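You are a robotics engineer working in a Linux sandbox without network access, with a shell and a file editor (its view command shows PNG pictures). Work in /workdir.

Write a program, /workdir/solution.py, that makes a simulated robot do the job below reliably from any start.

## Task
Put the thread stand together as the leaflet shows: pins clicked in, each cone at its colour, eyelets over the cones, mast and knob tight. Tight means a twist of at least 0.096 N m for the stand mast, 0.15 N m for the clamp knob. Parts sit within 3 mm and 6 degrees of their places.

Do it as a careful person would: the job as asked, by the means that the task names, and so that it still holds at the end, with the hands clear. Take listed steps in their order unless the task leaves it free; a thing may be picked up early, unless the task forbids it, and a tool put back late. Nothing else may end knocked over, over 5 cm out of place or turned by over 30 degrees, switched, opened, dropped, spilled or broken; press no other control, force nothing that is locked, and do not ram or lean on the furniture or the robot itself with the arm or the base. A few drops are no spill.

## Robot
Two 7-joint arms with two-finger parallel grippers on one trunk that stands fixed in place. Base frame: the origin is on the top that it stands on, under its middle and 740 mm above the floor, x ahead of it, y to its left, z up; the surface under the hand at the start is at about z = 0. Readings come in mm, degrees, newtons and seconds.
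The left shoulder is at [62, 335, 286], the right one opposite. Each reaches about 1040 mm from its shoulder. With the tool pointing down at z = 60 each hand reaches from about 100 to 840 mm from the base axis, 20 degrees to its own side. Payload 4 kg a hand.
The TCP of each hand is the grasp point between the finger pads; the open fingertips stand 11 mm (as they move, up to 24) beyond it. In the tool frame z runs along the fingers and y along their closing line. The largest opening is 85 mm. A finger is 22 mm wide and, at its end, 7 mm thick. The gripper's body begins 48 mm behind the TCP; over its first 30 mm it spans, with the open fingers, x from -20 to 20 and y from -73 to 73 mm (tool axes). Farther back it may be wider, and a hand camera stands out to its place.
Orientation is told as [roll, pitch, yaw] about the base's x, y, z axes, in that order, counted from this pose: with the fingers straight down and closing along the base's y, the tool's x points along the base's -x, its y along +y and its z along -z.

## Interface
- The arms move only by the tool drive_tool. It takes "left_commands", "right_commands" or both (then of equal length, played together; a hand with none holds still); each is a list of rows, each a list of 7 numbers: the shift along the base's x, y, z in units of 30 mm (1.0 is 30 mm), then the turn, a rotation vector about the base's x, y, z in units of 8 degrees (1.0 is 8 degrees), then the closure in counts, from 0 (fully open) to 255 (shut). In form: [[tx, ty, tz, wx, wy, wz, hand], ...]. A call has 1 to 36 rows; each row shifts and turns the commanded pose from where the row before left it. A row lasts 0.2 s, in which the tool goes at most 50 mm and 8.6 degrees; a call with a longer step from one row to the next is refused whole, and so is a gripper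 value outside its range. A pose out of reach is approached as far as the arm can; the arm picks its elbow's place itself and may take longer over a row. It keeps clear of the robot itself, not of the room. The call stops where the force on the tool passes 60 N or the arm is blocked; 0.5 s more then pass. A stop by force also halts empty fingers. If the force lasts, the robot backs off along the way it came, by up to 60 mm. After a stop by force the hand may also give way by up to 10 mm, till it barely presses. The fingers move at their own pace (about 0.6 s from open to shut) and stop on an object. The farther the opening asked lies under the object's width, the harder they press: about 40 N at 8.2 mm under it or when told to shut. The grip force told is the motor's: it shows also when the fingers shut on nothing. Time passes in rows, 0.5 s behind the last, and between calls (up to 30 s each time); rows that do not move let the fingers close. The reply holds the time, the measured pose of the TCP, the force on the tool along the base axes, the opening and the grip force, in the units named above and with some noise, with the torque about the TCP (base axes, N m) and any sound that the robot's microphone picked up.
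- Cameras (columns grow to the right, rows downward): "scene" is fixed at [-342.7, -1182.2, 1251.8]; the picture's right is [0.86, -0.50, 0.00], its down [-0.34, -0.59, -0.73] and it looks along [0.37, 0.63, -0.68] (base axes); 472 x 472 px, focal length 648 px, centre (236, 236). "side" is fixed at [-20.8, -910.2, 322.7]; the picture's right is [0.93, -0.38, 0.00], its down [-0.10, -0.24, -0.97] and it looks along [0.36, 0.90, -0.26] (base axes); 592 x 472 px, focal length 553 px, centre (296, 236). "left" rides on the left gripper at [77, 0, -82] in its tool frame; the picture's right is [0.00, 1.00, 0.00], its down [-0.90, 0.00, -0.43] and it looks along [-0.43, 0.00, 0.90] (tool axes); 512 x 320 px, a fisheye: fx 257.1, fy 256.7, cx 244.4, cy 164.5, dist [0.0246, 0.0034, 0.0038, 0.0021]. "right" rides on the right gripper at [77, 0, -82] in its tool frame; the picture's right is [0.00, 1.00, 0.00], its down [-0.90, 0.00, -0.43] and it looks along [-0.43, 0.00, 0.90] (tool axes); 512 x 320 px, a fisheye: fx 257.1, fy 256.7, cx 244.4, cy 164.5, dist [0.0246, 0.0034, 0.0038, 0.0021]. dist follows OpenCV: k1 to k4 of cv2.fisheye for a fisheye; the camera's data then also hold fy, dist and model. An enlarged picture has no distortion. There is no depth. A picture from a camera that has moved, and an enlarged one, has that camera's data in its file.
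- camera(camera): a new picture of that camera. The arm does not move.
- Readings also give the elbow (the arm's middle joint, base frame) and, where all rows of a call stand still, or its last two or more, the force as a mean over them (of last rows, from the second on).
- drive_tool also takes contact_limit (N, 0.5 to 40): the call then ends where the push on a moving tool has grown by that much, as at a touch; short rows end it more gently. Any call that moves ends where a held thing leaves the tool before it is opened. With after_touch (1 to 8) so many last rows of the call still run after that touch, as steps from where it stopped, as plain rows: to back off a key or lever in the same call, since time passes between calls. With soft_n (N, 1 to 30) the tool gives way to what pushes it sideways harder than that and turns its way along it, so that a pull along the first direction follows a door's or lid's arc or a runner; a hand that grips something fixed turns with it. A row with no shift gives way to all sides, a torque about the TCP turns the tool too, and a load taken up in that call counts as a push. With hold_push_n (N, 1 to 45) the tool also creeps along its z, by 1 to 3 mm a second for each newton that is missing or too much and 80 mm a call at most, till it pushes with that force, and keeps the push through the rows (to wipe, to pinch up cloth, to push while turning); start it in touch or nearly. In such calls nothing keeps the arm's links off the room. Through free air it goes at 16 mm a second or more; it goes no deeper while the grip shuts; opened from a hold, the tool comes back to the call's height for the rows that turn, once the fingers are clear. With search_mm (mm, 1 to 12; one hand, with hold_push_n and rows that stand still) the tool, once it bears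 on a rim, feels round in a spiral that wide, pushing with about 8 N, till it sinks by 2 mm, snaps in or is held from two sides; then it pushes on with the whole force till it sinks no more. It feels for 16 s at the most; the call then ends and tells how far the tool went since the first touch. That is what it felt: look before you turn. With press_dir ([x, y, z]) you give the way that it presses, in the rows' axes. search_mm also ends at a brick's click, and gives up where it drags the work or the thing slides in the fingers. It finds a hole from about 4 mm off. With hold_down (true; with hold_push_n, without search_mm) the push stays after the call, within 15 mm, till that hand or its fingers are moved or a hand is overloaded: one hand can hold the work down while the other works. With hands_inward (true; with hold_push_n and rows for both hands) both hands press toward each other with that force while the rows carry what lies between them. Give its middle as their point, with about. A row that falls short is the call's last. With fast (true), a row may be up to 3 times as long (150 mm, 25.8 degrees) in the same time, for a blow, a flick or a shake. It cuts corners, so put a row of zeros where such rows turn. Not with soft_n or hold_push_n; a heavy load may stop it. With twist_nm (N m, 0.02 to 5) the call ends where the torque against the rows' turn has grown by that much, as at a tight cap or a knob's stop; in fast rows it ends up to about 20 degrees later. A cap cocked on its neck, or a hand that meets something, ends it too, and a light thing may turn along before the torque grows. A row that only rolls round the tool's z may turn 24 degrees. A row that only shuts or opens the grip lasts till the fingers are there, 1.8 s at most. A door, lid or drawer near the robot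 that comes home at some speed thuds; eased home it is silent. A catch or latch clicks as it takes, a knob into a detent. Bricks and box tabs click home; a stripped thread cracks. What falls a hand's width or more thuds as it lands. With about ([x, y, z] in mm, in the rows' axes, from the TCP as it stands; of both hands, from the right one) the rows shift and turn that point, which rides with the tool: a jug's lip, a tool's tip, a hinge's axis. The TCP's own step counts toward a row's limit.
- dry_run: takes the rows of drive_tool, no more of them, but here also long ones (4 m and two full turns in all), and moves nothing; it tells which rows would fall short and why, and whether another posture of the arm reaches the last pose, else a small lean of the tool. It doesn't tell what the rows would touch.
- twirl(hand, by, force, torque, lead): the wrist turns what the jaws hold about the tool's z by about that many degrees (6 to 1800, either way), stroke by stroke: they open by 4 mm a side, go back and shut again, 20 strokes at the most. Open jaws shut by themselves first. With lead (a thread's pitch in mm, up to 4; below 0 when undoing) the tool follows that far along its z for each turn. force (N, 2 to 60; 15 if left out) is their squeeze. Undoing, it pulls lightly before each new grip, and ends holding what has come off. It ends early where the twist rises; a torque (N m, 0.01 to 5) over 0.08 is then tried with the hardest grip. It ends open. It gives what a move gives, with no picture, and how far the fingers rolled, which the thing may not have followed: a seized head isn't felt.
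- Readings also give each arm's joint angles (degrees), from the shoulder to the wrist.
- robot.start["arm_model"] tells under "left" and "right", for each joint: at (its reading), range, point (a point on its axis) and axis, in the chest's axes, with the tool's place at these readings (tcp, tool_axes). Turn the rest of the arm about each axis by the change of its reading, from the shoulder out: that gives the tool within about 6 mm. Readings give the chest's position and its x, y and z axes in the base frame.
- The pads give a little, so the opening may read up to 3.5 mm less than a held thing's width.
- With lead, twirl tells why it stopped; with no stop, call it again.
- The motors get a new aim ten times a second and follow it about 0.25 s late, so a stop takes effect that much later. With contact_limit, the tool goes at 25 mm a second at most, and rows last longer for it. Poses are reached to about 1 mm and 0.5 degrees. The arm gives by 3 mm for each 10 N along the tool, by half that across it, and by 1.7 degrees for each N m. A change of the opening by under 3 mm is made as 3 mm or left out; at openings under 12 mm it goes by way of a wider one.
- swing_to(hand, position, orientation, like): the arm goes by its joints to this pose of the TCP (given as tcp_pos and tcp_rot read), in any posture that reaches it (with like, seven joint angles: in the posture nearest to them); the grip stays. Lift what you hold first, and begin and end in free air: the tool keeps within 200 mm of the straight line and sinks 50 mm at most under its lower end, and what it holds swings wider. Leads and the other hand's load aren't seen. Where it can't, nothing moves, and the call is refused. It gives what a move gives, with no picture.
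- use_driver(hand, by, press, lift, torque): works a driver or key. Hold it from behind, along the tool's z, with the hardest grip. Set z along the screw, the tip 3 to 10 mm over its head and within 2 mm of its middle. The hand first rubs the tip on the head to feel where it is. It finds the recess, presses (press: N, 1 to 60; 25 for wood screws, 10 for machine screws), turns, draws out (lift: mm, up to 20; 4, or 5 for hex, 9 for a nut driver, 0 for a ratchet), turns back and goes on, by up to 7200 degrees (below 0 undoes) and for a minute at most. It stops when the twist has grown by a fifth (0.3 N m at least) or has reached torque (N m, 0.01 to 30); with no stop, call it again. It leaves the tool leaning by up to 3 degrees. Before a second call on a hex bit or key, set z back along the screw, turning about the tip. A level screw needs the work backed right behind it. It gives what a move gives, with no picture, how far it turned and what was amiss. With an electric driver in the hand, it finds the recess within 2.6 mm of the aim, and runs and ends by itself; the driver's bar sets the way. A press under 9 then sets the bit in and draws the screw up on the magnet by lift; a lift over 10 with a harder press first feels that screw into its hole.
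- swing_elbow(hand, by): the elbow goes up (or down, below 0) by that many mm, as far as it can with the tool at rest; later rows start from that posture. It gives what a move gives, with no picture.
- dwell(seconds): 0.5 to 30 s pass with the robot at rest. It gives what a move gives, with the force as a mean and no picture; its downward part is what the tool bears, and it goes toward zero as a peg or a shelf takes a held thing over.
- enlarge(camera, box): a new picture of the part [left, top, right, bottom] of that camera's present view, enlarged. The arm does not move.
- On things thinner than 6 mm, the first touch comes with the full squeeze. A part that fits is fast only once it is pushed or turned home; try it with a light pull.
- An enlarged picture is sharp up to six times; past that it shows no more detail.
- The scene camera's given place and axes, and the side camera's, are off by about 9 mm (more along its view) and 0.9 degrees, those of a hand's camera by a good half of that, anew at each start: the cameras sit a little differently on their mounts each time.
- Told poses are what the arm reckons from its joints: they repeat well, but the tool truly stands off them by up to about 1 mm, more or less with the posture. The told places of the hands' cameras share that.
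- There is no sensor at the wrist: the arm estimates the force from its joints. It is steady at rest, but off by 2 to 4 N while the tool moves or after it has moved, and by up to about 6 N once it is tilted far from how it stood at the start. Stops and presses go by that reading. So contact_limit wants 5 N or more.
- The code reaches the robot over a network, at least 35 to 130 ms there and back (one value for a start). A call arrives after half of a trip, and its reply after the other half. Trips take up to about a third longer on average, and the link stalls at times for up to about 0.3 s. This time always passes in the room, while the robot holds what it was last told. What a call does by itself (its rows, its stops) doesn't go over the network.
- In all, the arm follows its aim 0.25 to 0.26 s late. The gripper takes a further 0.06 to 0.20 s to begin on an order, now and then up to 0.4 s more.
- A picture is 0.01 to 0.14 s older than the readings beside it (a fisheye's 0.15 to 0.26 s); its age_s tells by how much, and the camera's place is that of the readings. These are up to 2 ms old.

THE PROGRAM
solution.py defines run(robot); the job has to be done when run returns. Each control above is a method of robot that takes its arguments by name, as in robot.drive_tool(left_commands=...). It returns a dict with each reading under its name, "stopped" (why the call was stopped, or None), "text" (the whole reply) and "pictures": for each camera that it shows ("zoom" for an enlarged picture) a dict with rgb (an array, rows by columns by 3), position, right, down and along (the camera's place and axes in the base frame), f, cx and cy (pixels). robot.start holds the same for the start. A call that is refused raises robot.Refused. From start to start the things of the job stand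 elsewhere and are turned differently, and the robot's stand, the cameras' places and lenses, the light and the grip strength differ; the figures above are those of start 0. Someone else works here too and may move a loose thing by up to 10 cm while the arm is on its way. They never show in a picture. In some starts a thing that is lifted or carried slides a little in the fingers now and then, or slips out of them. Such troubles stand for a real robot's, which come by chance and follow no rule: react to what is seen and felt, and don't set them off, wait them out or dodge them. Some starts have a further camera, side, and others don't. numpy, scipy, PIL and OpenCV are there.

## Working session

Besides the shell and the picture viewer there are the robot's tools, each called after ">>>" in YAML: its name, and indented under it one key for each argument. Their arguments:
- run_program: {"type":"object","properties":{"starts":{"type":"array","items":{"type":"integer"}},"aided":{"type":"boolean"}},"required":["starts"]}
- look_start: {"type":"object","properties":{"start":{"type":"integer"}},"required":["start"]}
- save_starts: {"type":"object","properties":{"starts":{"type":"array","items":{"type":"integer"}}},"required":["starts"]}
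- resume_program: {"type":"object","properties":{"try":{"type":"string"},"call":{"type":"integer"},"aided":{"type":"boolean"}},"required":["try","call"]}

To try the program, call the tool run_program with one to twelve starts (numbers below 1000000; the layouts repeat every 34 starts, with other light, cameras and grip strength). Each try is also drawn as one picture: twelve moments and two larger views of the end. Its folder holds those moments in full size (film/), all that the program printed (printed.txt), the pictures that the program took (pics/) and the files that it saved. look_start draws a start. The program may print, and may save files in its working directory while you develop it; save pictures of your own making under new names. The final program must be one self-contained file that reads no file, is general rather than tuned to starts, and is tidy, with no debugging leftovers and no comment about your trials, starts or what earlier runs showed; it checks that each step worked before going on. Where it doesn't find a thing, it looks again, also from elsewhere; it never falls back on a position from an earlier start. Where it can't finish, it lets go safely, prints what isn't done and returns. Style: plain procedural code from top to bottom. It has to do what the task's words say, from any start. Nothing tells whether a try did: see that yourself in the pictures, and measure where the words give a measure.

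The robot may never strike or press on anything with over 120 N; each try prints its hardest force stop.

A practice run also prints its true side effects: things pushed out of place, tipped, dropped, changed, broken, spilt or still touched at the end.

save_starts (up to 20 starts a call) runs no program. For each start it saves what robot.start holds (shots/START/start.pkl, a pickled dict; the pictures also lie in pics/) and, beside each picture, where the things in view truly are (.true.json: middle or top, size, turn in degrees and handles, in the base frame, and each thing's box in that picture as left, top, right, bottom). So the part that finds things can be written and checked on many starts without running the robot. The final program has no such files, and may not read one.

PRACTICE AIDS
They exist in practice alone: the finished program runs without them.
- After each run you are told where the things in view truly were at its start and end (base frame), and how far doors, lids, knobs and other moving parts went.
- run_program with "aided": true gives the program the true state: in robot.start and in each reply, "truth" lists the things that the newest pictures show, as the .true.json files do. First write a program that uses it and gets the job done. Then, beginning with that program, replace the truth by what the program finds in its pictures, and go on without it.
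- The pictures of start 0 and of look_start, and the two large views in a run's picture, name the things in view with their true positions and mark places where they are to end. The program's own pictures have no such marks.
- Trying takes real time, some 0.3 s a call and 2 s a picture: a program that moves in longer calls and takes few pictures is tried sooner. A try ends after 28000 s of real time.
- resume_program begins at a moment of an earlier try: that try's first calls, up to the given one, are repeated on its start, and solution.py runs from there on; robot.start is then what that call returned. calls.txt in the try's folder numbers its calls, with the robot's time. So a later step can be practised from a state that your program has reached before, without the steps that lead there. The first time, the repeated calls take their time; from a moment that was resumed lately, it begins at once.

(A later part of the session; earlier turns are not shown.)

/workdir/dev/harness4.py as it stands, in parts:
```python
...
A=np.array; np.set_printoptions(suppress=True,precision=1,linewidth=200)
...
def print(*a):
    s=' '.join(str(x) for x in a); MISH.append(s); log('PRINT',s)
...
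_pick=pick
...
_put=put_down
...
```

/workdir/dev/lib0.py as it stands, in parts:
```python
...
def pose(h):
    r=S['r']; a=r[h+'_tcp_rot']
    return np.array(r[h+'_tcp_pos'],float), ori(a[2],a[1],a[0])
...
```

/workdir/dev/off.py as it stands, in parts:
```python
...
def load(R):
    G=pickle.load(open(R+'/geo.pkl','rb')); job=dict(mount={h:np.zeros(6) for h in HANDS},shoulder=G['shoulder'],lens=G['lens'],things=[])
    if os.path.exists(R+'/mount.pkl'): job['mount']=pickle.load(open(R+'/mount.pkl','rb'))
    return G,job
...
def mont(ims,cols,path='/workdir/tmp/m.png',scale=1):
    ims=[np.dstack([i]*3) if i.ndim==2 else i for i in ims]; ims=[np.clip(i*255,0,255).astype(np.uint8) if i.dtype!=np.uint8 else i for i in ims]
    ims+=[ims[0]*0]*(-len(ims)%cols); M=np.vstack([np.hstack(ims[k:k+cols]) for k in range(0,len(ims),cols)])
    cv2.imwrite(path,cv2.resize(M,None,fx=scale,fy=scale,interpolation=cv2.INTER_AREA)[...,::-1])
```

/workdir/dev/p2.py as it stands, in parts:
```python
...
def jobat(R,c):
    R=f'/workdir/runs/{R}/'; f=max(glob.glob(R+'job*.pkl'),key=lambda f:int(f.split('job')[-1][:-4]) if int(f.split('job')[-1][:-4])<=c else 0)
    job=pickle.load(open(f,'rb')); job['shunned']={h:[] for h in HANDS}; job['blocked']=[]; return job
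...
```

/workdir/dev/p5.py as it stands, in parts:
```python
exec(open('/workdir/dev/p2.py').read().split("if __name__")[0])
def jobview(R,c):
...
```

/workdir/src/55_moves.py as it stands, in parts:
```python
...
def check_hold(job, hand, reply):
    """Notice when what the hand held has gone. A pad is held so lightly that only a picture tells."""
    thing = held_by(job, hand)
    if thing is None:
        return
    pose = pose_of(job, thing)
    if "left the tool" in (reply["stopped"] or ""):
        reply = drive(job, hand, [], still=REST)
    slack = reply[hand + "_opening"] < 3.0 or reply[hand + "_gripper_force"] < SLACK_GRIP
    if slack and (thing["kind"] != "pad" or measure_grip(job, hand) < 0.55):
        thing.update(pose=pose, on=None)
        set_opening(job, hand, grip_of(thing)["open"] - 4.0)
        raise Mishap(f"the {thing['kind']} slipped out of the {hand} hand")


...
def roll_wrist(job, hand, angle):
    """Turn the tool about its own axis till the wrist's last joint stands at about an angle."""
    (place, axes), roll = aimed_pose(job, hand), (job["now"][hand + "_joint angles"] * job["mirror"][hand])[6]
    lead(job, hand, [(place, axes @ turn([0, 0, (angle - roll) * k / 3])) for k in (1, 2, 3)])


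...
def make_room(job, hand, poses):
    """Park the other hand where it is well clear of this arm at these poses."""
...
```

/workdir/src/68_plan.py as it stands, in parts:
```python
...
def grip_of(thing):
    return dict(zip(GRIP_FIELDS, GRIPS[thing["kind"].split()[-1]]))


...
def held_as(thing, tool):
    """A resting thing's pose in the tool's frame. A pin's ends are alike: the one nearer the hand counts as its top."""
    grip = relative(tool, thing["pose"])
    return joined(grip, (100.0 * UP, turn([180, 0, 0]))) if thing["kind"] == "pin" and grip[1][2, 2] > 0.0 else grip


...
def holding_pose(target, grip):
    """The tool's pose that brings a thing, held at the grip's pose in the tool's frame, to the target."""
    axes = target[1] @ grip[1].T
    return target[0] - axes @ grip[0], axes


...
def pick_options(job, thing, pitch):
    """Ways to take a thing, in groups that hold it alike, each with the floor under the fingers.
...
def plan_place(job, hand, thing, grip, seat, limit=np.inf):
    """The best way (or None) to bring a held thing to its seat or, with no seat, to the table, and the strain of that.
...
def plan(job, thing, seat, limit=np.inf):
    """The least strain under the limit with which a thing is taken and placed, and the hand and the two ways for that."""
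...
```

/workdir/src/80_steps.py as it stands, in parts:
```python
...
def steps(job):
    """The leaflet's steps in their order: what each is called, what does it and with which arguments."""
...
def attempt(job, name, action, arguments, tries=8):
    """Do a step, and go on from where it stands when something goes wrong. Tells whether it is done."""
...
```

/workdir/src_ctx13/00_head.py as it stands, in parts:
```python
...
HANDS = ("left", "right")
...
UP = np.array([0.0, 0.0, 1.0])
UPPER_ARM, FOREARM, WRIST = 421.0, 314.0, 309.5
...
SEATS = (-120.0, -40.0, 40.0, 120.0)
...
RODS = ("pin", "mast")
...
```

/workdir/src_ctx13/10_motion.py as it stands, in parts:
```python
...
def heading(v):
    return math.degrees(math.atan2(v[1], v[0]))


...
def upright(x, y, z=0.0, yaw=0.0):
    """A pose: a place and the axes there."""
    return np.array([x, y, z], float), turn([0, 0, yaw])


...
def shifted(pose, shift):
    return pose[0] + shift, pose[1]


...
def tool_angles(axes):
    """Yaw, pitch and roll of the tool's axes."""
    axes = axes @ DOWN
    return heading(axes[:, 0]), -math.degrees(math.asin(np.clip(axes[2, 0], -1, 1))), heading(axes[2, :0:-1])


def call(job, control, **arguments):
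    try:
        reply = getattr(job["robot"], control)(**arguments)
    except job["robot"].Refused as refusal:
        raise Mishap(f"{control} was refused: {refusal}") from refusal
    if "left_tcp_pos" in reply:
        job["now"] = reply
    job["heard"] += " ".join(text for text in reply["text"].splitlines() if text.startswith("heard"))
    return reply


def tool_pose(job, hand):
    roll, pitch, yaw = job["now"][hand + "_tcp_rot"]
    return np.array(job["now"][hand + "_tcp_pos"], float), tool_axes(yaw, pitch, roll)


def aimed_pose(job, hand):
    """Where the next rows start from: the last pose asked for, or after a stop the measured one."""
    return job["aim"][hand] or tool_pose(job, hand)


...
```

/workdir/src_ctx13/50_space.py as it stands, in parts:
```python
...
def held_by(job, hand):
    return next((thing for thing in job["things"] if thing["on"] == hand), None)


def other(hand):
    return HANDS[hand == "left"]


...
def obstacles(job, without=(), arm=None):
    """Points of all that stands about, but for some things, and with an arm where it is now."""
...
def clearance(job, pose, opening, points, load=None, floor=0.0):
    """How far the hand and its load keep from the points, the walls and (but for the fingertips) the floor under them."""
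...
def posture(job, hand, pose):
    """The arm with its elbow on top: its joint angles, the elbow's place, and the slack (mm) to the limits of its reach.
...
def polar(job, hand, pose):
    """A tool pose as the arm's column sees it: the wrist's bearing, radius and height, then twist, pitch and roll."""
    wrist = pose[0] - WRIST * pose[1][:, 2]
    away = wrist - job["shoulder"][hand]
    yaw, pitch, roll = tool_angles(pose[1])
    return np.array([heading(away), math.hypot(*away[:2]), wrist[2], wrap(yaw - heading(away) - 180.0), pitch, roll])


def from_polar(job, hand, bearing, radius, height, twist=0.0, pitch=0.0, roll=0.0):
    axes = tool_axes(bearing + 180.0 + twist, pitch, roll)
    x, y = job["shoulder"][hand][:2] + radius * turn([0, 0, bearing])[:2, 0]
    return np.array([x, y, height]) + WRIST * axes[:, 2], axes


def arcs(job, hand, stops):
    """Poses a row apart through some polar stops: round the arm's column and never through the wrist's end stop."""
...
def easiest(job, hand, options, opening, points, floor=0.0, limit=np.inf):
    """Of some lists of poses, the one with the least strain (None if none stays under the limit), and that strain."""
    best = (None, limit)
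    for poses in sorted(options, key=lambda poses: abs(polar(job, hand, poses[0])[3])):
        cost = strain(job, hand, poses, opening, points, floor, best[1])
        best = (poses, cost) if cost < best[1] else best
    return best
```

```bash
cd /workdir && cat dev/k1.py; cat src/45_table.py
```

```text
# kinematic emulation of take_part for parts that rolled against something. args: kind n [seed]
exec(open('/workdir/dev/p8.py').read().split("if __name__=='__main__': mont")[0])
from multiprocessing import Pool
import copy
cv2.setNumThreads(1)
LOGS=[]
def ease_arm(*a): pass
def make_room(*a): pass
def pick(job,hand,thing,poses): thing.update(on=hand,pose=squared(held_as(thing,poses[0])),taken=True)
def settle_pose(kind,pose):
    sh=SHAPES[kind]; t=math.degrees(math.acos(np.clip(pose[1][2,2],-1,1))); m=middle_of(sh,pose)
    if 'round' not in sh: return upright(*pose[0][:2],0,heading(pose[1][:,0]))
    if t<(27 if kind not in RODS else 4): return upright(*pose[0][:2])
    if kind in('insert','knob') and t>160: return lie(kind,*m[:2],0,0,180)
    return lie(kind,*m[:2],heading(pose[1][:,2]),0,sh['tilts'][1] if kind!='pad' else 0)
def put_down(job,hand):
    t=held_by(job,hand); poses,_=plan_place(job,hand,t,t['pose'],None)
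    t.update(on='table',pose=settle_pose(t['kind'],joined(poses[0],t['pose']))); t.setdefault('spots',[]).append(middle_of(SHAPES[t['kind']],t['pose'])); LOGS.append('put '+(str.upper if t['pose'][1][2,2]>.9 else str)(t['kind'].split()[-1]))
def reach_in(job,hands,options,opening,without,guide): LOGS.append('shove'); return hands[0],None
def nudge(*a,**k): pass
def find_again(job,t): t['on']='table'
def make(kind,seed):
    r=np.random.default_rng(seed); R=r.choice(JOBS); job=jobat(R,140); job['aim']=dict.fromkeys(HANDS)
    T=job['things']; rack=T[2]['pose']
    for t in T:
        if t['kind'] in RODS: t.update(on='rack',pose=t['home'])
    pins=[t for t in T if t['kind']=='pin']; n=r.integers(4)
    def seat(k,z,n):
        L=[t for t in T if t['kind']==k]
        for t,x in zip(L[:n],SEATS): t.update(on='stand',pose=upright(x,0,z))
        for t in L[n+1:]:
            t['kind']='spare '+k; SHAPES['spare '+k]=SHAPES[k]
        return L[min(n,3)]
    if kind=='pin': t=seat('pin',5,n); z=5.
    else:
        seat('pin',5,4); seat('pad',20,4); z=29.
        if kind=='insert': t=seat('insert',29,n)
        else: seat('insert',29,4); t=next(t for t in T if t['kind']==kind)
        if kind in('mast','knob'):
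            for c,x in zip(COLOURS,SEATS): next(t for t in T if t['kind']==c+' cone').update(on='stand',pose=upright(x,0,29))
        if kind=='knob': T[-1].update(on='stand',pose=upright(0,56,20)); T[3].update(on='stand',pose=upright(0,56,220))
    S=A({'mast':[0,56,20.],'knob':[0,56,230.]}.get(kind,[SEATS[n],0,z])); a,b=t['pose'][0],out_of(job['base']['pose'],S); P=obstacles(job,[t]); P=P[P[:,2]<40]; K=cKDTree(P[:,:2]); tl=int(os.environ.get('T',SHAPES[kind]['tilts'][1]))
    for _ in range(999):
        p=(a+(b-a)*r.random())[:2]+r.normal(0,30,2); yaw=r.uniform(0,360); pose=lie(kind,*p,yaw,0,tl); d=lambda pose:K.query(out_of(pose,SHAPES[kind]['solid'])[:,:2])
        if d(pose)[0].min()<8: continue
        for k in range(200):
            g,i=d(pose)
            if g.min()<4: break
            p=p+2*turn([0,0,yaw])[:2,1]; pose=lie(kind,*p,yaw,0,tl)
        else: continue
        way=turn([0,0,yaw])[:2,1]
        if r.random()<.6:   # swings till it lies along the obstacle
            for k in range(150):
                C=[(p+1.0*way,yaw+dy) for dy in (0,-1.5,1.5)]; C=[c for c in C if d(lie(kind,*c[0],c[1],0,tl))[0].min()>3.2]
                if not C: break
                p,yaw=C[0]
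        if all(n_[:2]@p<l-40 for n_,l in job['edges']): break
    t.update(on='table',pose=lie(kind,*p,yaw,0,tl),taken=True); return job,t,S,R
def one(a):
    kind,seed=a; job,t,S,R=make(kind,seed); im=plot(job,t,f'{seed} {R[-3:]}'); LOGS.clear(); t0=time.time(); ok=False
    for k in range(2):
        try: take_part(job,kind,S); ok=True; break
        except Mishap as e: LOGS.append('!'+str(e)[:12])
    return seed,ok,list(LOGS),time.time()-t0,im
JOBS=[f'040_start{s}' for s in range(122,131)]+[f'037_start{s}' for s in (100,101,102,103,104,105,106,108,109,111)]
if __name__=='__main__':
    seeds=[int(x) for x in sys.argv[3:]] or range(int(sys.argv[2]))
    with Pool(2) as Q: Rr=Q.map(one,[(sys.argv[1].replace('_',' '),s) for s in seeds],1)
    print(sum(r[1] for r in Rr),'of',len(Rr),'; '.join(f"{r[0]}{'' if r[1] else ' FAIL'}:{''.join(x[4] if x[0]=='p' else 'S' if x[0]=='s' else '!' for x in r[2])}" for r in Rr if r[2] or not r[1]))
    bad=[r[4] for r in Rr if not r[1]][:12]
    if bad: mont(bad,4,scale=.8)


# Finding things on the table

def ramp(values, start, end):
    return np.clip((values - start) / (end - start), 0.0, 1.0)


def tints(picture):
    """Per pixel, compared with the wooden top: how much redder, bluer and brighter it is, as logarithms."""
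    logs = np.log(cv2.GaussianBlur(picture["rgb"].astype(np.float32), (0, 0), 0.8) + 6.0)
    redder, bluer, brighter = logs[..., 0] - logs[..., 1], logs[..., 2] - logs[..., 1], logs[..., 1]
    wood = np.abs(redder - bluer - np.percentile(redder - bluer, 90)) < 0.15
    redder, bluer, brighter = (v - np.median(v[wood]) for v in (redder, bluer, brighter))
    wood = ((np.abs(redder) < 0.08) & (np.abs(bluer) < 0.08) & (brighter > -0.9)).astype(np.float32)
    total, weight = (cv2.GaussianBlur(cv2.resize(v, None, fx=0.125, fy=0.125, interpolation=cv2.INTER_AREA), (0, 0), 4.0)
                     for v in (wood * brighter, wood))
    return redder, bluer, brighter - cv2.resize(total / (weight + 1e-4), wood.shape[::-1])


def materials(picture):
    """For each kind of surface, how much each pixel looks like it."""
    redder, bluer, brighter = tints(picture)
    maps = {"red": ramp(redder, 0.3, 0.55), "green": ramp(-redder, 0.25, 0.4) * ramp(bluer, 0.25, 0.1),
            "yellow": ramp(-bluer, 0.2, 0.35) * ramp(redder, -0.25, -0.1), "blue": ramp(bluer, 0.45, 0.6)}
    shine = np.ones((1 + 2 * int(0.025 * picture["f"]),) * 2, np.uint8)
    maps = {colour: cv2.morphologyEx(values, cv2.MORPH_CLOSE, shine) for colour, values in maps.items()}
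    maps["coloured"] = np.max(list(maps.values()), axis=0)
    maps["grey"] = np.maximum(ramp(bluer - redder, 0.1, 0.28), ramp(brighter, -0.8, -1.2)) * (1.0 - maps["coloured"])
    maps["white"] = maps["grey"] * ramp(brighter, -0.35, -0.1)
    maps["dark"] = maps["grey"] * ramp(brighter, -0.15, -0.35)
    maps["wood"] = 1.0 - np.maximum(maps["grey"], maps["coloured"])
    darker = cv2.morphologyEx(brighter, cv2.MORPH_BLACKHAT, np.ones((int(0.18 * picture["f"]),) * 2, np.uint8))
    maps["shaded"] = maps["grey"] * ramp(darker, 0.04, 0.14)
    maps["bare"] = maps["wood"] + maps["white"]
    maps["rack"] = maps["wood"] * ramp(redder - bluer - 0.3 * brighter, 0.05, 0.16)
    return maps


def blank(mask, camera, points, margin, whole=False):
    """Blank out some points in a camera's mask with a margin in mm: each by itself, or all that lies between them."""
    points = points[(points - camera["place"]) @ camera["axes"][:, 2] > 10.0]
    radii = margin * camera["focus"][0] / np.linalg.norm(points - camera["place"], axis=1)
    spots = np.c_[project(camera, points), radii].clip(-9000, 9000).round().astype(np.int32)
    for u, v, radius in spots.tolist():
        cv2.circle(mask, (u, v), radius, 0.0, -1)
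    if whole and len(spots):
        cv2.fillConvexPoly(mask, cv2.convexHull(spots[:, :2].copy()), 0.0)


def table_view(job, pictures, low, high, known=None):
    """What the pictures show of a stretch of the table, to be laid onto a grid.

    The fingers are left out. So are, if given, some known things, and then also the robot and what is beyond the table."""
    x, y = np.meshgrid(np.arange(low[0], high[0], CELL), np.arange(low[1], high[1], CELL), indexing="ij")
    sights = []
    for picture in pictures:
        camera, clear = camera_of(picture, job["mount"][picture["hand"]]), np.ones(picture["rgb"].shape[:2], np.float32)
        fingers = np.vstack([box_points(*box, 4.0) for box in gripper_boxes(picture["opening"])])
        blank(clear, camera, out_of(picture["tool"], fingers), 3.5)
        if known is not None:
            for thing in known:
                blank(clear, camera, solid_of(job, thing), 6.0, whole=thing["kind"] != "bar")
            for part in trunk_parts(job):
                blank(clear, camera, part, 10.0, whole=True)
            for normal, level in job["edges"]:
                beyond = box_points([level + 8.0, -900, 0], [level + 56.0, 900, 0], 16.0)
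                blank(clear, camera, beyond @ turn([0, 0, heading(normal)]).T, 14.0)
        clear[[0, -1]] = clear[:, [0, -1]] = 0.0
        sights.append({"camera": camera, "clear": clear, "maps": materials(picture)})
    return {"pictures": pictures, "grid": np.stack([x, y, 0.0 * x], axis=-1), "sights": sights, "layers": {}}


def layer(view, material, height):
    """Over the grid: how far the pictures agree on the material at that height. One sight of wood shows it is empty."""
    if (material, height) not in view["layers"]:
        seen = []
        for sight in view["sights"]:
            maps = [sight["maps"][material], sight["maps"]["wood"], np.ones_like(sight["clear"])]
            pixels = project(sight["camera"], view["grid"] + height * UP)
            seen.append(sample(np.dstack(maps) * sight["clear"][..., None], pixels))
        like, wood, count = np.sum(seen, axis=0).transpose(2, 0, 1)
        if material in ("wood", "bare"):
            share = np.max(seen, axis=0)[..., 0]
        else:
            share = like / (0.7 * like + (0.7 if material == "rack" else 2.0) * np.abs(wood - like * (material == "rack"))
                            + 0.3 * count + 0.2)
        view["layers"][material, height] = share
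    return view["layers"][material, height]


def match(view, patches, yaw):
    """Over the grid: how well a shape's patches of material are met with the shape resting there."""
    rows, columns = view["grid"].shape[:2]
    score = np.ones((rows, columns), np.float32)
    for material, points in patches:
        total = np.zeros_like(score)
        for x, y, z in points @ turn([0, 0, yaw]).T:
            i, j = round(x / CELL), round(y / CELL)
            if abs(i) < rows and abs(j) < columns:
                moved = layer(view, material, 4 * round(z / 4))[max(i, 0):rows + min(i, 0), max(j, 0):columns + min(j, 0)]
                total[max(-i, 0):rows - max(i, 0), max(-j, 0):columns - max(j, 0)] += moved
        score *= 0.05 + total / len(points)
    return score ** (1.0 / len(patches))


def stance(shape, tilt, floor):
    """A shape's pose when it rests at a tilt with its middle over the origin, and the patches that it shows then."""
    if tilt == 0 and floor == 0:
        return upright(0, 0), shape["patches"]
    solid = shape["solid"] @ turn([0, tilt, 0]).T
    low, high = solid.min(axis=0), solid.max(axis=0)
    pose = (np.r_[-(low + high)[:2] / 2.0, floor - low[2]], turn([0, tilt, 0]))
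    x, y = (high - low)[:2] / 2.0 + 9.0
    border = frame_edges([[-x, -y, floor], [x, -y, floor], [x, y, floor], [-x, y, floor]], 20)[:, :3]
    patches = [("shaded" if floor and material == "white" else material, out_of(pose, points))
               for material, points in shape.get("fallen", shape["patches"])]
    return pose, [patch for patch in patches if patch[0] != "wood"] + [("bare", border)]


def floor_under(job, points):
    """The height of what a thing would rest on at the points: the base's top or the table."""
    beside = np.abs(into(job["base"]["pose"], points) - [0.0, 14.0, 0.0]) - [165.0, 58.0, np.inf]
    return BASE_TOP * (beside.max(axis=-1) < 0.0)


def free_cells(job, view, shape, taken, floor, margin):
    """The cells at which a shape could rest on this floor, within the table's edges and away from points already taken."""
    grid, taken = view["grid"], taken[(taken[:, 2] > floor + 2.0) & (taken[:, 2] < floor + 60.0)]
    free = (floor_under(job, grid) == floor if job["base"]["on"] else np.ones(grid.shape[:2])).astype(np.uint8)
    for normal, level in job["edges"]:
        free[grid @ normal > level - margin] = 0
    for i, j in np.unique(np.round((taken[:, :2] - grid[0, 0, :2]) / CELL).astype(int), axis=0).tolist():
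        cv2.circle(free, (j, i), min(3, round(shape["solid"][:, 0].max() / CELL)), 0, -1)
    return free


def likely_places(view, patches, yaws, free):
    """The few poses on free cells at which the patches are best met, with their scores."""
    scores = np.array([match(view, patches, yaw) for yaw in yaws])
    best, places = scores.max(axis=0), []
    for _ in range(4):
        i, j = np.unravel_index((best * free).argmax(), best.shape)
        places.append(((view["grid"][i, j], turn([0, 0, yaws[scores[:, i, j].argmax()]])), float(best[i, j] * free[i, j])))
        cv2.circle(free, (int(j), int(i)), 6, 0, -1)
    return [(pose, score) for pose, score in places if score > max(0.7 * places[0][1], 0.1)]


def middle_of(shape, pose):
    solid = out_of(pose, shape["solid"])
    return (solid.min(axis=0) + solid.max(axis=0)) / 2.0


def fit_on_table(job, pictures, shape, pose, width, screens=()):
    """Seek the shape's edges within a width round a pose and fit them. Gives the pose and the share of edges met."""
    freedoms, grids = ON_TABLE, [np.linspace(-width, width, 21)] * 2
    if "round" not in shape or abs(pose[1][2, 2]) < 0.99:
        swing = math.degrees(width / max(shape["size"] / 2.0, 30.0))
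        freedoms = np.vstack([ON_TABLE, about(UP, middle_of(shape, pose), pose)])
        grids = [np.linspace(-width, width, 13)] * 2 + [np.linspace(-swing, swing, 9)]
    pose = search_pose(job, pictures, shape, pose, freedoms, grids, screens)
    return refine_pose(job, pictures, shape, pose, freedoms, screens, 0.3 + width / 5.0)


def set_free(job, pictures, shape, pose, share, screens):
    """Where a fit on the table leaves many edges unmet, the shape may also lean or lie higher. Gives the better fit."""
    free = (pose, share)
    for reach in (7.0, 4.0) if share < 0.8 else ():
        free = refine_pose(job, pictures, shape, free[0], np.eye(6), screens, reach)
    sunk = min(0.0, out_of(free[0], shape["solid"])[:, 2].min())
    return max((pose, share), (shifted(free[0], -sunk * UP), 0.85 * free[1]), key=lambda entry: entry[1])


def fit_freely(job, pictures, shape, pose, width, screens=()):
    return set_free(job, pictures, shape, *fit_on_table(job, pictures, shape, pose, width, screens), screens)


def fit_in_rack(job, pictures, shape, pose, screens):
    """The same for a rod that has fallen back into the rack and may lean in its hole."""
    leans = np.eye(6)[[3, 4]]
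    pose = search_pose(job, pictures, shape, pose, leans, [np.linspace(-6.0, 6.0, 25)] * 2, screens)
    return refine_pose(job, pictures, shape, pose, np.vstack([ON_TABLE, leans]), screens, 1.2)


def in_base(job, shape, pose):
    """Whether the shape would reach into the stand's base, where nothing can be."""
    solid, (low, high) = into(job["base"]["pose"], out_of(pose, shape["solid"])), np.array(BASE_BLOCK["box"])
    return shape is not SHAPES["base"] and bool(((solid > low + [3, 4, -9]) & (solid < high - [3, 4, 4])).all(axis=1).any())


def spot(job, view, kind, taken, fallen=False):
    """Where a thing of this kind stands or, if it may have fallen, lies. Gives the pose and how sure that is (0 to 1).

    The patches leave open which end of a lying thing is which, and of a stubby one even how it is turned."""
    shape, found = SHAPES[kind], [(None, 0.0)]
    for tilt, floor in itertools.product(shape["tilts"], (0.0, BASE_TOP)) if fallen else [(0, 0.0)]:
        resting, patches = stance(shape, tilt, floor)
        yaws = [0.0] if "round" in shape and tilt % 180 == 0 else np.arange(-180.0, 180.0, 3.0)
        free = free_cells(job, view, shape, taken, floor, 22.0 if fallen else -30.0)
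        for place, score in likely_places(view, patches, yaws, free):
            screens = screens_for(job, {"pose": place, "on": None}) if fallen else ()
            guesses = [joined(place, joined(upright(0, 0, 0, yaw), resting))
                       for yaw in (range(0, 360, 180 if shape["size"] > 50.0 else 36) if tilt % 180 else [0])]
            fits = [fit_on_table(job, view["pictures"], shape, guess, 15.0 if "cone" in kind else 9.0, screens)
                    for guess in guesses]
            for pose, share in sorted(fits, key=lambda entry: -entry[1])[:2]:
                if fallen:
                    pose, share = set_free(job, view["pictures"], shape, pose, share, screens)
                if not (fallen and in_base(job, shape, pose)):
                    found.append((pose, score * share / shape["plainness"]))
    return max(found, key=lambda entry: entry[1])
```

```bash
cd /workdir && cat > dev/k2.py <<'E'
# kinematic emulation of the whole job. args: run call
exec(open('/workdir/dev/p2.py').read().split("if __name__=='__main__':")[0])
def setpose(job,h,pose):
    n=job['now']; n[h+'_tcp_pos']=list(pose[0]); n[h+'_tcp_rot']=list(tool_angles(pose[1])[::-1]); q,e,s=posture(job,h,pose)
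    n[h+'_joint angles']=list(q*job['mirror'][h]); n[h+'_elbow']=list(e); job['aim'][h]=pose
    n[h+'_opening']=float(np.interp(job['closure'][h],[0,180,200,230,255],[85.2,25.2,18,7.9,0])); t=held_by(job,h)
    if t: n[h+'_opening']=grip_of(t)['width']
def drive(job,h,poses,**k): setpose(job,h,poses[-1] if poses else aimed_pose(job,h)); return dict(job['now'],stopped=None)
def lead(job,h,poses,**k): drive(job,h,poses); return False
def within_reach(*a): return True
def look_at(*a): pass
def measure_grip(*a): return 1.0
def find_ring(*a): return None
def settle(*a,**k): pass
def confirm(job,h,t): return t['pose']
def thread_on(job,h,t,e): lead(job,h,[holding_pose(shifted(e,-8*UP),t['pose'])])
thread_pad=thread_on
def push_home(*a): return True
def close_on(*a): return True
def screw_tight(job,h,t): t['fast']=True
def ease_arm(*a): pass
def find_again(job,t): t['on']='table'
_plan=plan; _pick=pick; _travel=travel; _put=put_down
def pick(job,h,t,p): print('  pick',t['kind'],h,t['pose'][0].round(),A(tool_angles(p[0][1])[:2]).round(),posture(job,h,p[0])[0].round(),'slack',round(posture(job,h,p[0])[2])); _pick(job,h,t,p)
def put_down(job,h):
    t=held_by(job,h); _put(job,h); print('  put',t['pose'][0].round())
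    if t['pose'][1][2,2]>.85: t['pose']=upright(*t['pose'][0][:2],0,heading(t['pose'][1][:,0]))
def start(R,c):
    job=jobat(R,c); job.update(aim=dict.fromkeys(HANDS),trail={h:[] for h in HANDS})
    for t in job['things']:
        if t['kind'] in RODS: t.setdefault('home',t['pose'])
    return job
if __name__=='__main__':
    job=start('037_start107',87); L=[t for t in job['things'] if t['on'] is None]
    for t,p in zip(L,[(187,-336),(-91,32)]): t.update(on='table',pose=upright(*p))
    print([(n.round(2),round(l)) for n,l in job['edges']],len(job['walls']))
    for w in steps(job):
        print(w[0]); 
        if not attempt(job,*w,3): print('FAILED'); w[2][-1]
E
time python3 dev/k2.py
```

```text
[(array([0.01, 1.  , 0.  ]), 407), (array([-1.  ,  0.01,  0.  ]), 199), (array([-0.01, -1.  ,  0.  ]), 445), (array([ 1.  , -0.01,  0.  ]), 936)] 3
the pin at the red mark
  pick pin right [ 240. -146.    6.] [180.  -0.] [-46.  17.   0. 138.   0.  25.  46.] slack 31
the pin at the green mark
  pick pin right [ 195. -146.    6.] [180.  -0.] [-54.  15.   0. 142.   0.  23.  54.] slack 5
the pin at the yellow mark
  pick pin right [ 150. -145.    6.] [-165.   -5.] [-59.  14.   0. 143.   8.  26.  37.] slack 1
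the pin at the blue mark
  pick pin right [ 105. -145.    6.] [-165.  -15.] [-59.  17.   0. 141.  19.  34.  27.] slack 12
the pad at the red mark
  pick pad right [250. 149.   0.] [-105.   -0.] [-68.  47.   0.  92.   0.  41.  -7.] slack 87
the pad at the green mark
  pick pad right [159. 246.   0.] [180.  -0.] [-80.  54.   0.  75.   0.  51.  80.] slack 116
the pad at the yellow mark
  pick pad left [ 187. -336.    0.] [60. -0.] [79. 67.  0. 45.  0. 68. 41.] slack 35
the pad at the yellow mark: the left hand has no clear way
  pick pad left [ 187. -336.    0.] [60. -0.] [79. 67.  0. 45.  0. 68. 41.] slack 35
the pad at the yellow mark: the left hand has no clear way
  pick pad left [ 187. -336.    0.] [60. -0.] [79. 67.  0. 45.  0. 68. 41.] slack 35
the pad at the yellow mark: the left hand has no clear way
FAILED
the pad at the blue mark
  pick pad left [ 187. -336.    0.] [60. -0.] [79. 67.  0. 45.  0. 68. 41.] slack 35
the pad at the blue mark: the left hand has no clear way
  pick pad left [ 187. -336.    0.] [60. -0.] [79. 67.  0. 45.  0. 68. 41.] slack 35
the pad at the blue mark: the left hand has no clear way
  pick pad left [ 187. -336.    0.] [60. -0.] [79. 67.  0. 45.  0. 68. 41.] slack 35
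the pad at the blue mark: the left hand has no clear way
FAILED
the insert at the red mark
  pick insert left [473. 184.   0.] [150.  -0.] [ 19.  40.   0. 108.   0.  32.  11.] slack 59
the insert at the green mark
  pick insert left [501. 120.   0.] [120.  -0.] [26. 44.  0. 98.  0. 38. 34.] slack 78
the insert at the yellow mark
  pick insert left [722. 221.   0.] [165.  -0.] [ 9. 65.  0. 48.  0. 67.  6.] slack 42
the insert at the blue mark
  pick insert left [758.  12.   0.] [150.  15.] [24. 68.  0. 43. -2. 54.  7.] slack 31
the red cone
  pick red cone right [838. -96.   0.] [-165.   25.] [-17.  65.   0.  44.  -1.  45.   3.] slack 33
the green cone
  pick green cone right [ 633. -133.    0.] [-165.   -0.] [-19.  53.   0.  68.   0.  60.   4.] slack 102
the yellow cone
  pick yellow cone left [652.  14.   0.] [150.  -0.] [28. 62.  0. 46.  0. 72.  2.] slack 36
the blue cone
  pick blue cone right [720. -97.   0.] [-165.   10.] [-20.  58.   0.  56.  -1.  56.   5.] slack 64
the mast
  pick mast left [  45. -145.    6.] [90. -0.] [92. 29.  0. 91.  0. 60. -2.] slack 144
the guide bar
  pick bar left [ 450. -141.    0.] [90. -0.] [49. 55.  0. 73.  0. 52. 41.] slack 120
the knob
  pick knob left [ 71. -83.   0.] [135.  -0.] [ 88.  39.   0. 113.   0.  28. -43.] slack 49
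the knob: the right hand has no clear way
real	0m27.593s
user	0m27.274s
sys	0m0.339s
```

```bash
cd /workdir && cat > tmp/a.py <<'E'
exec(open('/workdir/dev/k2.py').read().split("if __name__=='__main__':\n    job=start")[0])
job=start('037_start107',87); L=[t for t in job['things'] if t['on'] is None]
for t,p in zip(L,[(187,-336),(-91,32)]): t.update(on='table',pose=upright(*p))
for t,x in zip([t for t in job['things'] if t['kind']=='pin'],SEATS): t.update(on='stand',pose=upright(x,0,5))
for t in L:
  pts=obstacles(job,[t])
  for h in HANDS:
    for pitch in np.arange(-70,71,10.):
        for floor,g in pick_options(job,t,pitch):
            p,c=easiest(job,h,g,74,pts,0.)
            if p:
                a=plan_place(job,h,t,held_as(t,p[0]),A([40,0,20.]))[1]; b=plan_place(job,h,t,held_as(t,p[0]),None)[1]
                print(t['pose'][0],h,pitch,round(tool_angles(p[0][1])[0]),round(c),posture(job,h,p[0])[0].round(),'clear',round(min(clearance(job,q,74,pts) for q in p)),'seat',round(a,1),'table',round(b,1))
E
python3 tmp/a.py
```

```text
[ 187. -336.    0.] left 0.0 60 93 [79. 67.  0. 45.  0. 68. 41.] clear 7 seat 0.1 table 0.0
[-91.  32.   0.] right -40.0 -60 191 [-115.   62.    0.   72.   -3.   86.   -3.] clear 9 seat 83.8 table 50.4
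```

```bash
cd /workdir && cat > tmp/a.py <<'E'
exec(open('/workdir/dev/k2.py').read().split("if __name__=='__main__':\n    job=start")[0])
job=start('037_start107',87); L=[t for t in job['things'] if t['on'] is None]
for t,p in zip(L,[(187,-336),(-91,32)]): t.update(on='table',pose=upright(*p))
for t,x in zip([t for t in job['things'] if t['kind']=='pin'],SEATS): t.update(on='stand',pose=upright(x,0,5))
for h in HANDS: setpose(job,h,from_polar(job,h,0,290,780))
for t in L:
    c,h,p,q=plan(job,t,None); make_room(job,h,p+q); print(h,c,'idle',polar(job,other(h),tool_pose(job,other(h))).round())
    pts=obstacles(job,arm=other(h))
    for g in p: print('  goal',polar(job,h,g).round(),round(clearance(job,g,74,pts)),round(posture(job,h,g)[2]))
    a,b=polar(job,h,tool_pose(job,h)),polar(job,h,p[-1])
    for height in np.arange(b[2],800,70):
      for radius in (200,260,330,470):
        widest = np.interp(height, [300, 500, 600, 700, 800, 900], [710, 660, 570, 470, 340, 160])
        tops = [np.r_[stop[0], min(stop[1], widest), height, stop[3:]] for stop in (a, b)]
        middles = [np.r_[top[0], min(radius, widest), top[2:]] for top in tops]
        P=arcs(job,h,[a,tops[0],*middles,tops[1],b]); G=[clearance(job,x,74,pts) for x in P]; S=[posture(job,h,x)[2] for x in P]
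        print('   ',round(height),radius,'gap',round(min(G)),polar(job,h,P[np.argmin(G)]).round(),'slack',round(min(S)),polar(job,h,P[np.argmin(S)]).round())
E
python3 tmp/a.py
```

```text
left 93.04187868659432 idle [  0. 290. 780.   0.  -0.   0.]
  goal [-79. 678. 333. -41.  -0.   0.] 7 35
  goal [-79. 678. 428. -41.  -0.   0.] 7 22
  goal [-79. 678. 365. -41.  -0.   0.] 7 32
  goal [-79. 678. 400. -41.  -0.   0.] 7 27
  goal [-79. 678. 435. -41.  -0.   0.] 8 21
    435 200 gap 0 [-79. 603. 435. -41.  -0.   0.] slack -2 [  0. 200. 435.   0.  -0.   0.]
    435 260 gap 0 [-79. 601. 435. -41.  -0.   0.] slack 16 [  0. 290. 435.   0.  -0.   0.]
    435 330 gap 0 [-79. 607. 435. -41.  -0.   0.] slack 16 [  0. 330. 435.   0.  -0.   0.]
    435 470 gap 0 [-79. 607. 435. -41.  -0.   0.] slack 16 [  0. 470. 435.   0.  -0.   0.]
    505 200 gap 0 [-79. 617. 505. -41.  -0.   0.] slack -25 [-79. 200. 505. -41.  -0.   0.]
    505 260 gap 0 [-79. 619. 505. -41.  -0.   0.] slack 17 [  0. 290. 505.   0.  -0.   0.]
    505 330 gap 0 [-79. 619. 505. -41.  -0.   0.] slack 17 [  0. 330. 505.   0.  -0.   0.]
    505 470 gap 0 [-79. 581. 505. -41.  -0.   0.] slack 16 [  0. 470. 505.   0.  -0.   0.]
    575 200 gap 0 [-79. 609. 547. -41.  -0.   0.] slack -71 [-79. 200. 575. -41.  -0.   0.]
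    575 260 gap 0 [-79. 609. 547. -41.  -0.   0.] slack -8 [-79. 260. 575. -41.  -0.   0.]
    575 330 gap 0 [-79. 609. 547. -41.  -0.   0.] slack 17 [  0. 330. 575.   0.  -0.   0.]
    575 470 gap 0 [-79. 609. 547. -41.  -0.   0.] slack 16 [  0. 470. 575.   0.  -0.   0.]
    645 200 gap 0 [-79. 612. 525. -41.  -0.   0.] slack -91 [-79. 200. 645. -41.  -0.   0.]
    645 260 gap 0 [-79. 612. 525. -41.  -0.   0.] slack -30 [-79. 260. 645. -41.  -0.   0.]
    645 330 gap 0 [-79. 612. 525. -41.  -0.   0.] slack 17 [  0. 330. 645.   0.  -0.   0.]
    645 470 gap 0 [-79. 612. 525. -41.  -0.   0.] slack 16 [  0. 470. 645.   0.  -0.   0.]
    715 200 gap 0 [-79. 610. 519. -41.  -0.   0.] slack -94 [-79. 200. 715. -41.  -0.   0.]
    715 260 gap 0 [-79. 610. 519. -41.  -0.   0.] slack -36 [-79. 260. 715. -41.  -0.   0.]
    715 330 gap 0 [-79. 610. 519. -41.  -0.   0.] slack 17 [  0. 330. 715.   0.  -0.   0.]
    715 470 gap 0 [-79. 610. 519. -41.  -0.   0.] slack 16 [  0. 450. 715.   0.  -0.   0.]
    785 200 gap 0 [-79. 604. 516. -41.  -0.   0.] slack -82 [-79. 200. 785. -41.  -0.   0.]
    785 260 gap 0 [-79. 604. 516. -41.  -0.   0.] slack -26 [-79. 260. 785. -41.  -0.   0.]
    785 330 gap 0 [-79. 604. 516. -41.  -0.   0.] slack 14 [-79. 359. 785. -41.  -0.   0.]
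    785 470 gap 0 [-79. 604. 516. -41.  -0.   0.] slack 14 [  0. 359. 785.   0.  -0.   0.]
right 273.7661249068326 idle [  0. 290. 780.   0.  -0.   0.]
  goal [115. 574. 280.   5. -35.   0.] 7 95
  goal [115. 574. 375.   5. -35.   0.] 8 63
  goal [115. 574. 312.   5. -35.   0.] 7 85
  goal [115. 594. 340.   5. -35.   0.] 23 66
  goal [115. 614. 369.   5. -35.   0.] 32 47
    369 200 gap 0 [  0. 290. 481.   0.  -0.   0.] slack -35 [110. 200. 369.   4. -33.   0.]
    369 260 gap 0 [  0. 290. 481.   0.  -0.   0.] slack 13 [  0. 260. 369.   0.  -0.   0.]
    369 330 gap 0 [  0. 290. 481.   0.  -0.   0.] slack 23 [  0. 290. 369.   0.  -0.   0.]
    369 470 gap 0 [  0. 290. 481.   0.  -0.   0.] slack 23 [  0. 290. 369.   0.  -0.   0.]
    439 200 gap 0 [  0. 290. 515.   0.  -0.   0.] slack 0 [  0. 200. 439.   0.  -0.   0.]
    439 260 gap 0 [  0. 290. 515.   0.  -0.   0.] slack 21 [115. 614. 439.   5. -35.   0.]
    439 330 gap 0 [  0. 290. 515.   0.  -0.   0.] slack 21 [115. 614. 439.   5. -35.   0.]
    439 470 gap 0 [  0. 290. 515.   0.  -0.   0.] slack 21 [115. 614. 439.   5. -35.   0.]
    509 200 gap 0 [  0. 290. 509.   0.  -0.   0.] slack -22 [115. 200. 509.   5. -35.   0.]
    509 260 gap 0 [  0. 290. 509.   0.  -0.   0.] slack -9 [115. 614. 509.   5. -35.   0.]
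    509 330 gap 0 [  0. 290. 509.   0.  -0.   0.] slack -9 [115. 614. 509.   5. -35.   0.]
    509 470 gap 0 [  0. 290. 509.   0.  -0.   0.] slack -9 [115. 614. 509.   5. -35.   0.]
    579 200 gap 0 [ 12. 200. 579.   0.  -4.   0.] slack -32 [ 98. 200. 579.   4. -30.   0.]
    579 260 gap 0 [115. 297. 579.   5. -35.   0.] slack -31 [115. 589. 579.   5. -35.   0.]
    579 330 gap 0 [106. 330. 579.   4. -32.   0.] slack -31 [115. 589. 579.   5. -35.   0.]
    579 470 gap 0 [  3. 470. 579.   0.  -1.   0.] slack -31 [115. 589. 579.   5. -35.   0.]
    649 200 gap 0 [115. 307. 649.   5. -35.   0.] slack -43 [115. 521. 649.   5. -35.   0.]
    649 260 gap 0 [115. 297. 649.   5. -35.   0.] slack -43 [115. 521. 649.   5. -35.   0.]
    649 330 gap 0 [111. 330. 649.   5. -34.   0.] slack -43 [115. 521. 649.   5. -35.   0.]
    649 470 gap 0 [ 98. 470. 649.   4. -30.   0.] slack -43 [115. 521. 649.   5. -35.   0.]
    719 200 gap 0 [115. 340. 719.   5. -35.   0.] slack -63 [115. 445. 719.   5. -35.   0.]
    719 260 gap 0 [115. 334. 719.   5. -35.   0.] slack -63 [115. 445. 719.   5. -35.   0.]
    719 330 gap 0 [115. 330. 719.   5. -35.   0.] slack -63 [115. 445. 719.   5. -35.   0.]
    719 470 gap 0 [112. 445. 719.   5. -34.   0.] slack -63 [115. 445. 719.   5. -35.   0.]
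    789 200 gap 0 [115. 354. 789.   5. -35.   0.] slack -97 [115. 200. 789.   5. -35.   0.]
    789 260 gap 0 [115. 354. 789.   5. -35.   0.] slack -92 [115. 354. 789.   5. -35.   0.]
    789 330 gap 0 [115. 354. 789.   5. -35.   0.] slack -92 [115. 354. 789.   5. -35.   0.]
    789 470 gap 0 [115. 354. 789.   5. -35.   0.] slack -92 [115. 354. 789.   5. -35.   0.]
```

```bash
cd /workdir; cat > tmp/a.py <<'E'
exec(open('/workdir/dev/off.py').read())
for s in (0,1,5,9,15):
    d=pickle.load(open(f'/workdir/shots/{s}/start.pkl','rb')); print(s,{k:A(v['position']).round() for k,v in d['pictures'].items() if k in('scene','side')})
ims=[]
for f in ('037_start107/view087.pkl',sorted(glob.glob('/workdir/runs/045_start147/view*.pkl'))[1][14:]):
    V=pickle.load(open('/workdir/runs/'+f,'rb')); print(len(V['P']),[(n.round(1),round(l)) for n,l in V['edges']]); ims+=[p['rgb'] for p in V['P'][:8]]
mont(ims,4,scale=.7)
E
python3 tmp/a.py
```

```text
0 {'scene': array([ -343., -1182.,  1252.]), 'side': array([ -21., -910.,  323.])}
1 {'scene': array([ 342., -717.,  730.]), 'side': array([ -785., -1792.,   882.])}
5 {'scene': array([-1012.,   340.,  1143.]), 'side': array([ 341.,  431., 1435.])}
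9 {'scene': array([ -588., -1084.,  1332.]), 'side': array([ -476., -1532.,   753.])}
15 {'scene': array([-246.,  617.,  874.]), 'side': array([  344., -1094.,   618.])}
8 [(array([0., 1., 0.]), 416), (array([-1.,  0.,  0.]), 200), (array([-0., -1.,  0.]), 452), (array([ 1., -0.,  0.]), 936)]
8 [(array([0., 1., 0.]), 716), (array([-1.,  0.,  0.]), 60), (array([-0., -1.,  0.]), 580), (array([ 1., -0.,  0.]), 800)]
```

View /workdir/tmp/m.png

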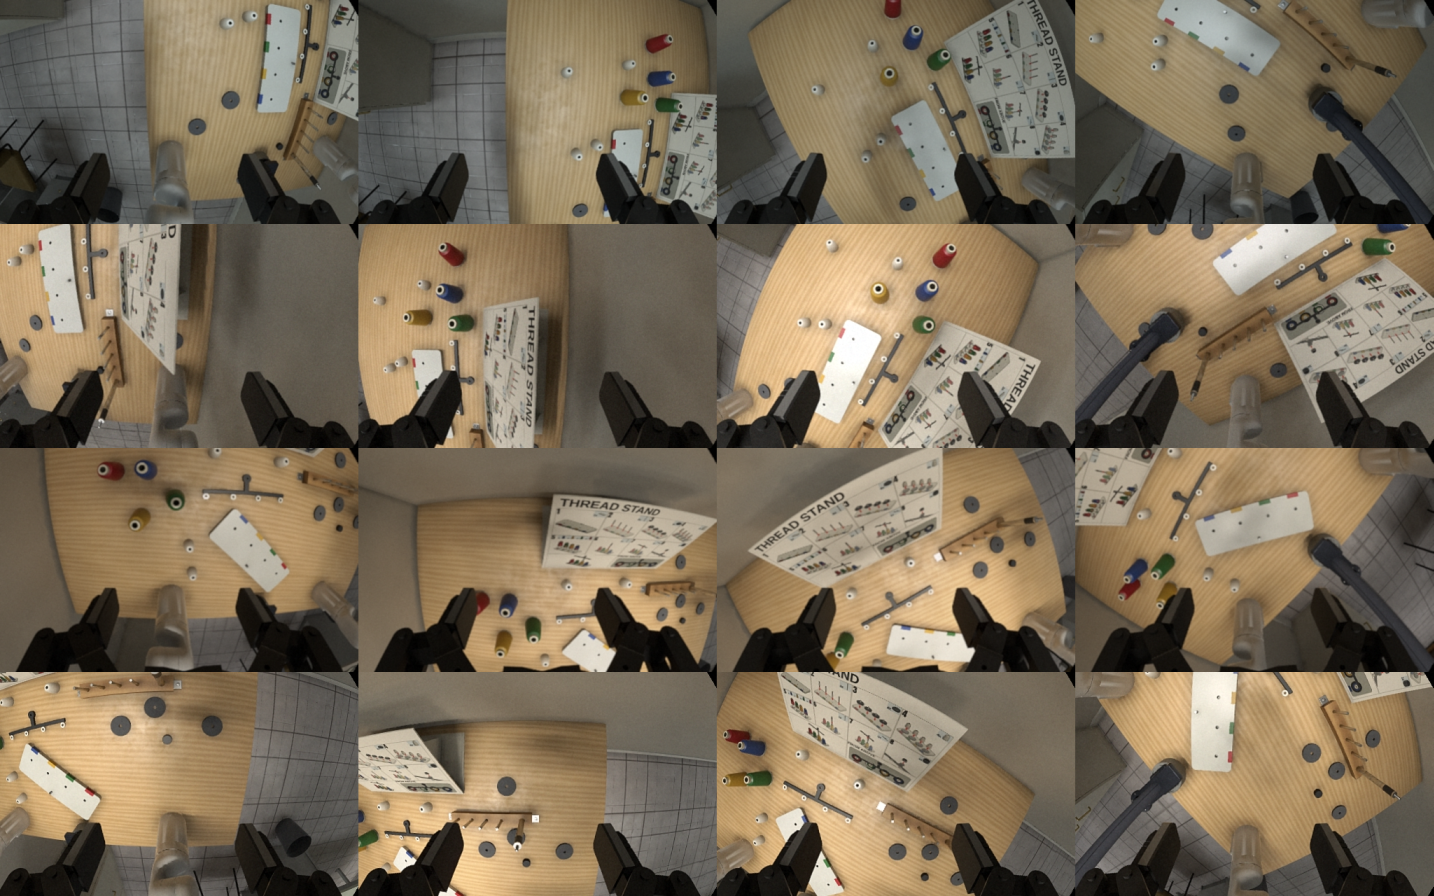

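```bash
cd /workdir && grep -n "leaflet" src/35_shapes.py | head; cat > tmp/a.py <<'E'
exec(open('/workdir/dev/k2.py').read().split("if __name__=='__main__':\n    job=start")[0])
job=start('037_start107',87); L=[t for t in job['things'] if t['on'] is None]
print(job['things'][1]['pose'])
job['walls']=[w for w in job['walls'] if w[0][1]<.5]
for t,p in zip(L,[(187,-336),(-91,32)]): t.update(on='table',pose=upright(*p))
for t,x in zip([t for t in job['things'] if t['kind']=='pin'],SEATS): t.update(on='stand',pose=upright(x,0,5))
t=L[1]; pts=obstacles(job,[t]); h='left'
for pitch in np.arange(-70,71,10.):
    for floor,g in pick_options(job,t,pitch):
        for p in g:
            c=min(clearance(job,q,74,pts) for q in p); q,e,s=posture(job,h,p[0])
            if c>2: print(pitch,round(tool_angles(p[0][1])[0]),'clear',[round(clearance(job,q,74,pts)) for q in p],q.round(),'slack',round(s),'wrist',(p[0][0]-WRIST*p[0][1][:,2]).round(),polar(job,h,p[0])[:2].round())
E
python3 tmp/a.py | head -70
```

```text
58:    """Points on the leaflet's easel, given as if it stood upright."""
79:    "leaflet": {"edges": frame_edges([[-219, 2, 3], [219, 2, 3], [219, 153, 255], [-219, 153, 255]], 8),
(array([ 459.84, -185.93,    0.  ]), array([[-1.  , -0.01,  0.  ],
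       [ 0.01, -1.  ,  0.  ],
       [ 0.  ,  0.  ,  1.  ]]))
-40.0 -75 clear [6, 3, 6, 18, 37] [154.  49.   0. 148. 118.  46. -23.] slack -24 wrist [-144.  231.  263.] [-154.  227.]
-40.0 -60 clear [13, 9, 13, 24, 36] [155.  46.   0. 138.  91.  40.  -7.] slack -14 wrist [-194.  210.  263.] [-155.  281.]
-40.0 -45 clear [10, 7, 11, 21, 36] [153.  46.   0. 128.  67.  42.   7.] slack -8 wrist [-236.  177.  263.] [-153.  333.]
-40.0 -30 clear [9, 2, 9, 16, 34] [149.  48.   0. 119.  49.  48.  15.] slack 2 wrist [-269.  135.  263.] [-149.  383.]
40.0 105 clear [6, 3, 6, 18, 37] [154.  49.   0. 148. 118.  46. 157.] slack -36 wrist [-144.  231.  263.] [-154.  227.]
40.0 120 clear [13, 9, 13, 24, 36] [155.  46.   0. 138.  91.  40. 173.] slack -84 wrist [-194.  210.  263.] [-155.  281.]
40.0 135 clear [10, 7, 11, 21, 36] [ 153.   46.    0.  128.   67.   42. -173.] slack -83 wrist [-236.  177.  263.] [-153.  333.]
40.0 150 clear [9, 2, 9, 16, 34] [ 149.   48.    0.  119.   49.   48. -165.] slack -59 wrist [-269.  135.  263.] [-149.  383.]
50.0 105 clear [6, 4, 8, 23, 45] [164.  58.   0. 147. 110.  55. 148.] slack -43 wrist [-155.  270.  223.] [-164.  223.]
50.0 120 clear [17, 11, 18, 27, 43] [163.  54.   0. 136.  86.  49. 167.] slack -66 wrist [-214.  245.  223.] [-163.  287.]
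50.0 135 clear [21, 9, 18, 25, 43] [ 159.   53.    0.  125.   64.   51. -178.] slack -99 wrist [-265.  206.  223.] [-159.  348.]
50.0 150 clear [20, 2, 12, 20, 43] [ 154.   54.    0.  114.   49.   57. -169.] slack -71 wrist [-304.  155.  223.] [-154.  404.]
60.0 105 clear [7, 5, 10, 29, 53] [173.  68.   0. 144. 101.  61. 143.] slack -68 wrist [-163.  301.  177.] [-173.  225.]
60.0 120 clear [16, 12, 20, 29, 51] [169.  62.   0. 132.  80.  56. 164.] slack -57 wrist [-230.  274.  177.] [-169.  296.]
60.0 135 clear [16, 10, 19, 28, 50] [164.  61.   0. 120.  62.  60. 179.] slack -102 wrist [-288.  229.  177.] [-164.  362.]
60.0 150 clear [16, 3, 15, 24, 51] [ 158.   62.    0.  109.   48.   66. -172.] slack -80 wrist [-333.  171.  177.] [-158.  423.]
```

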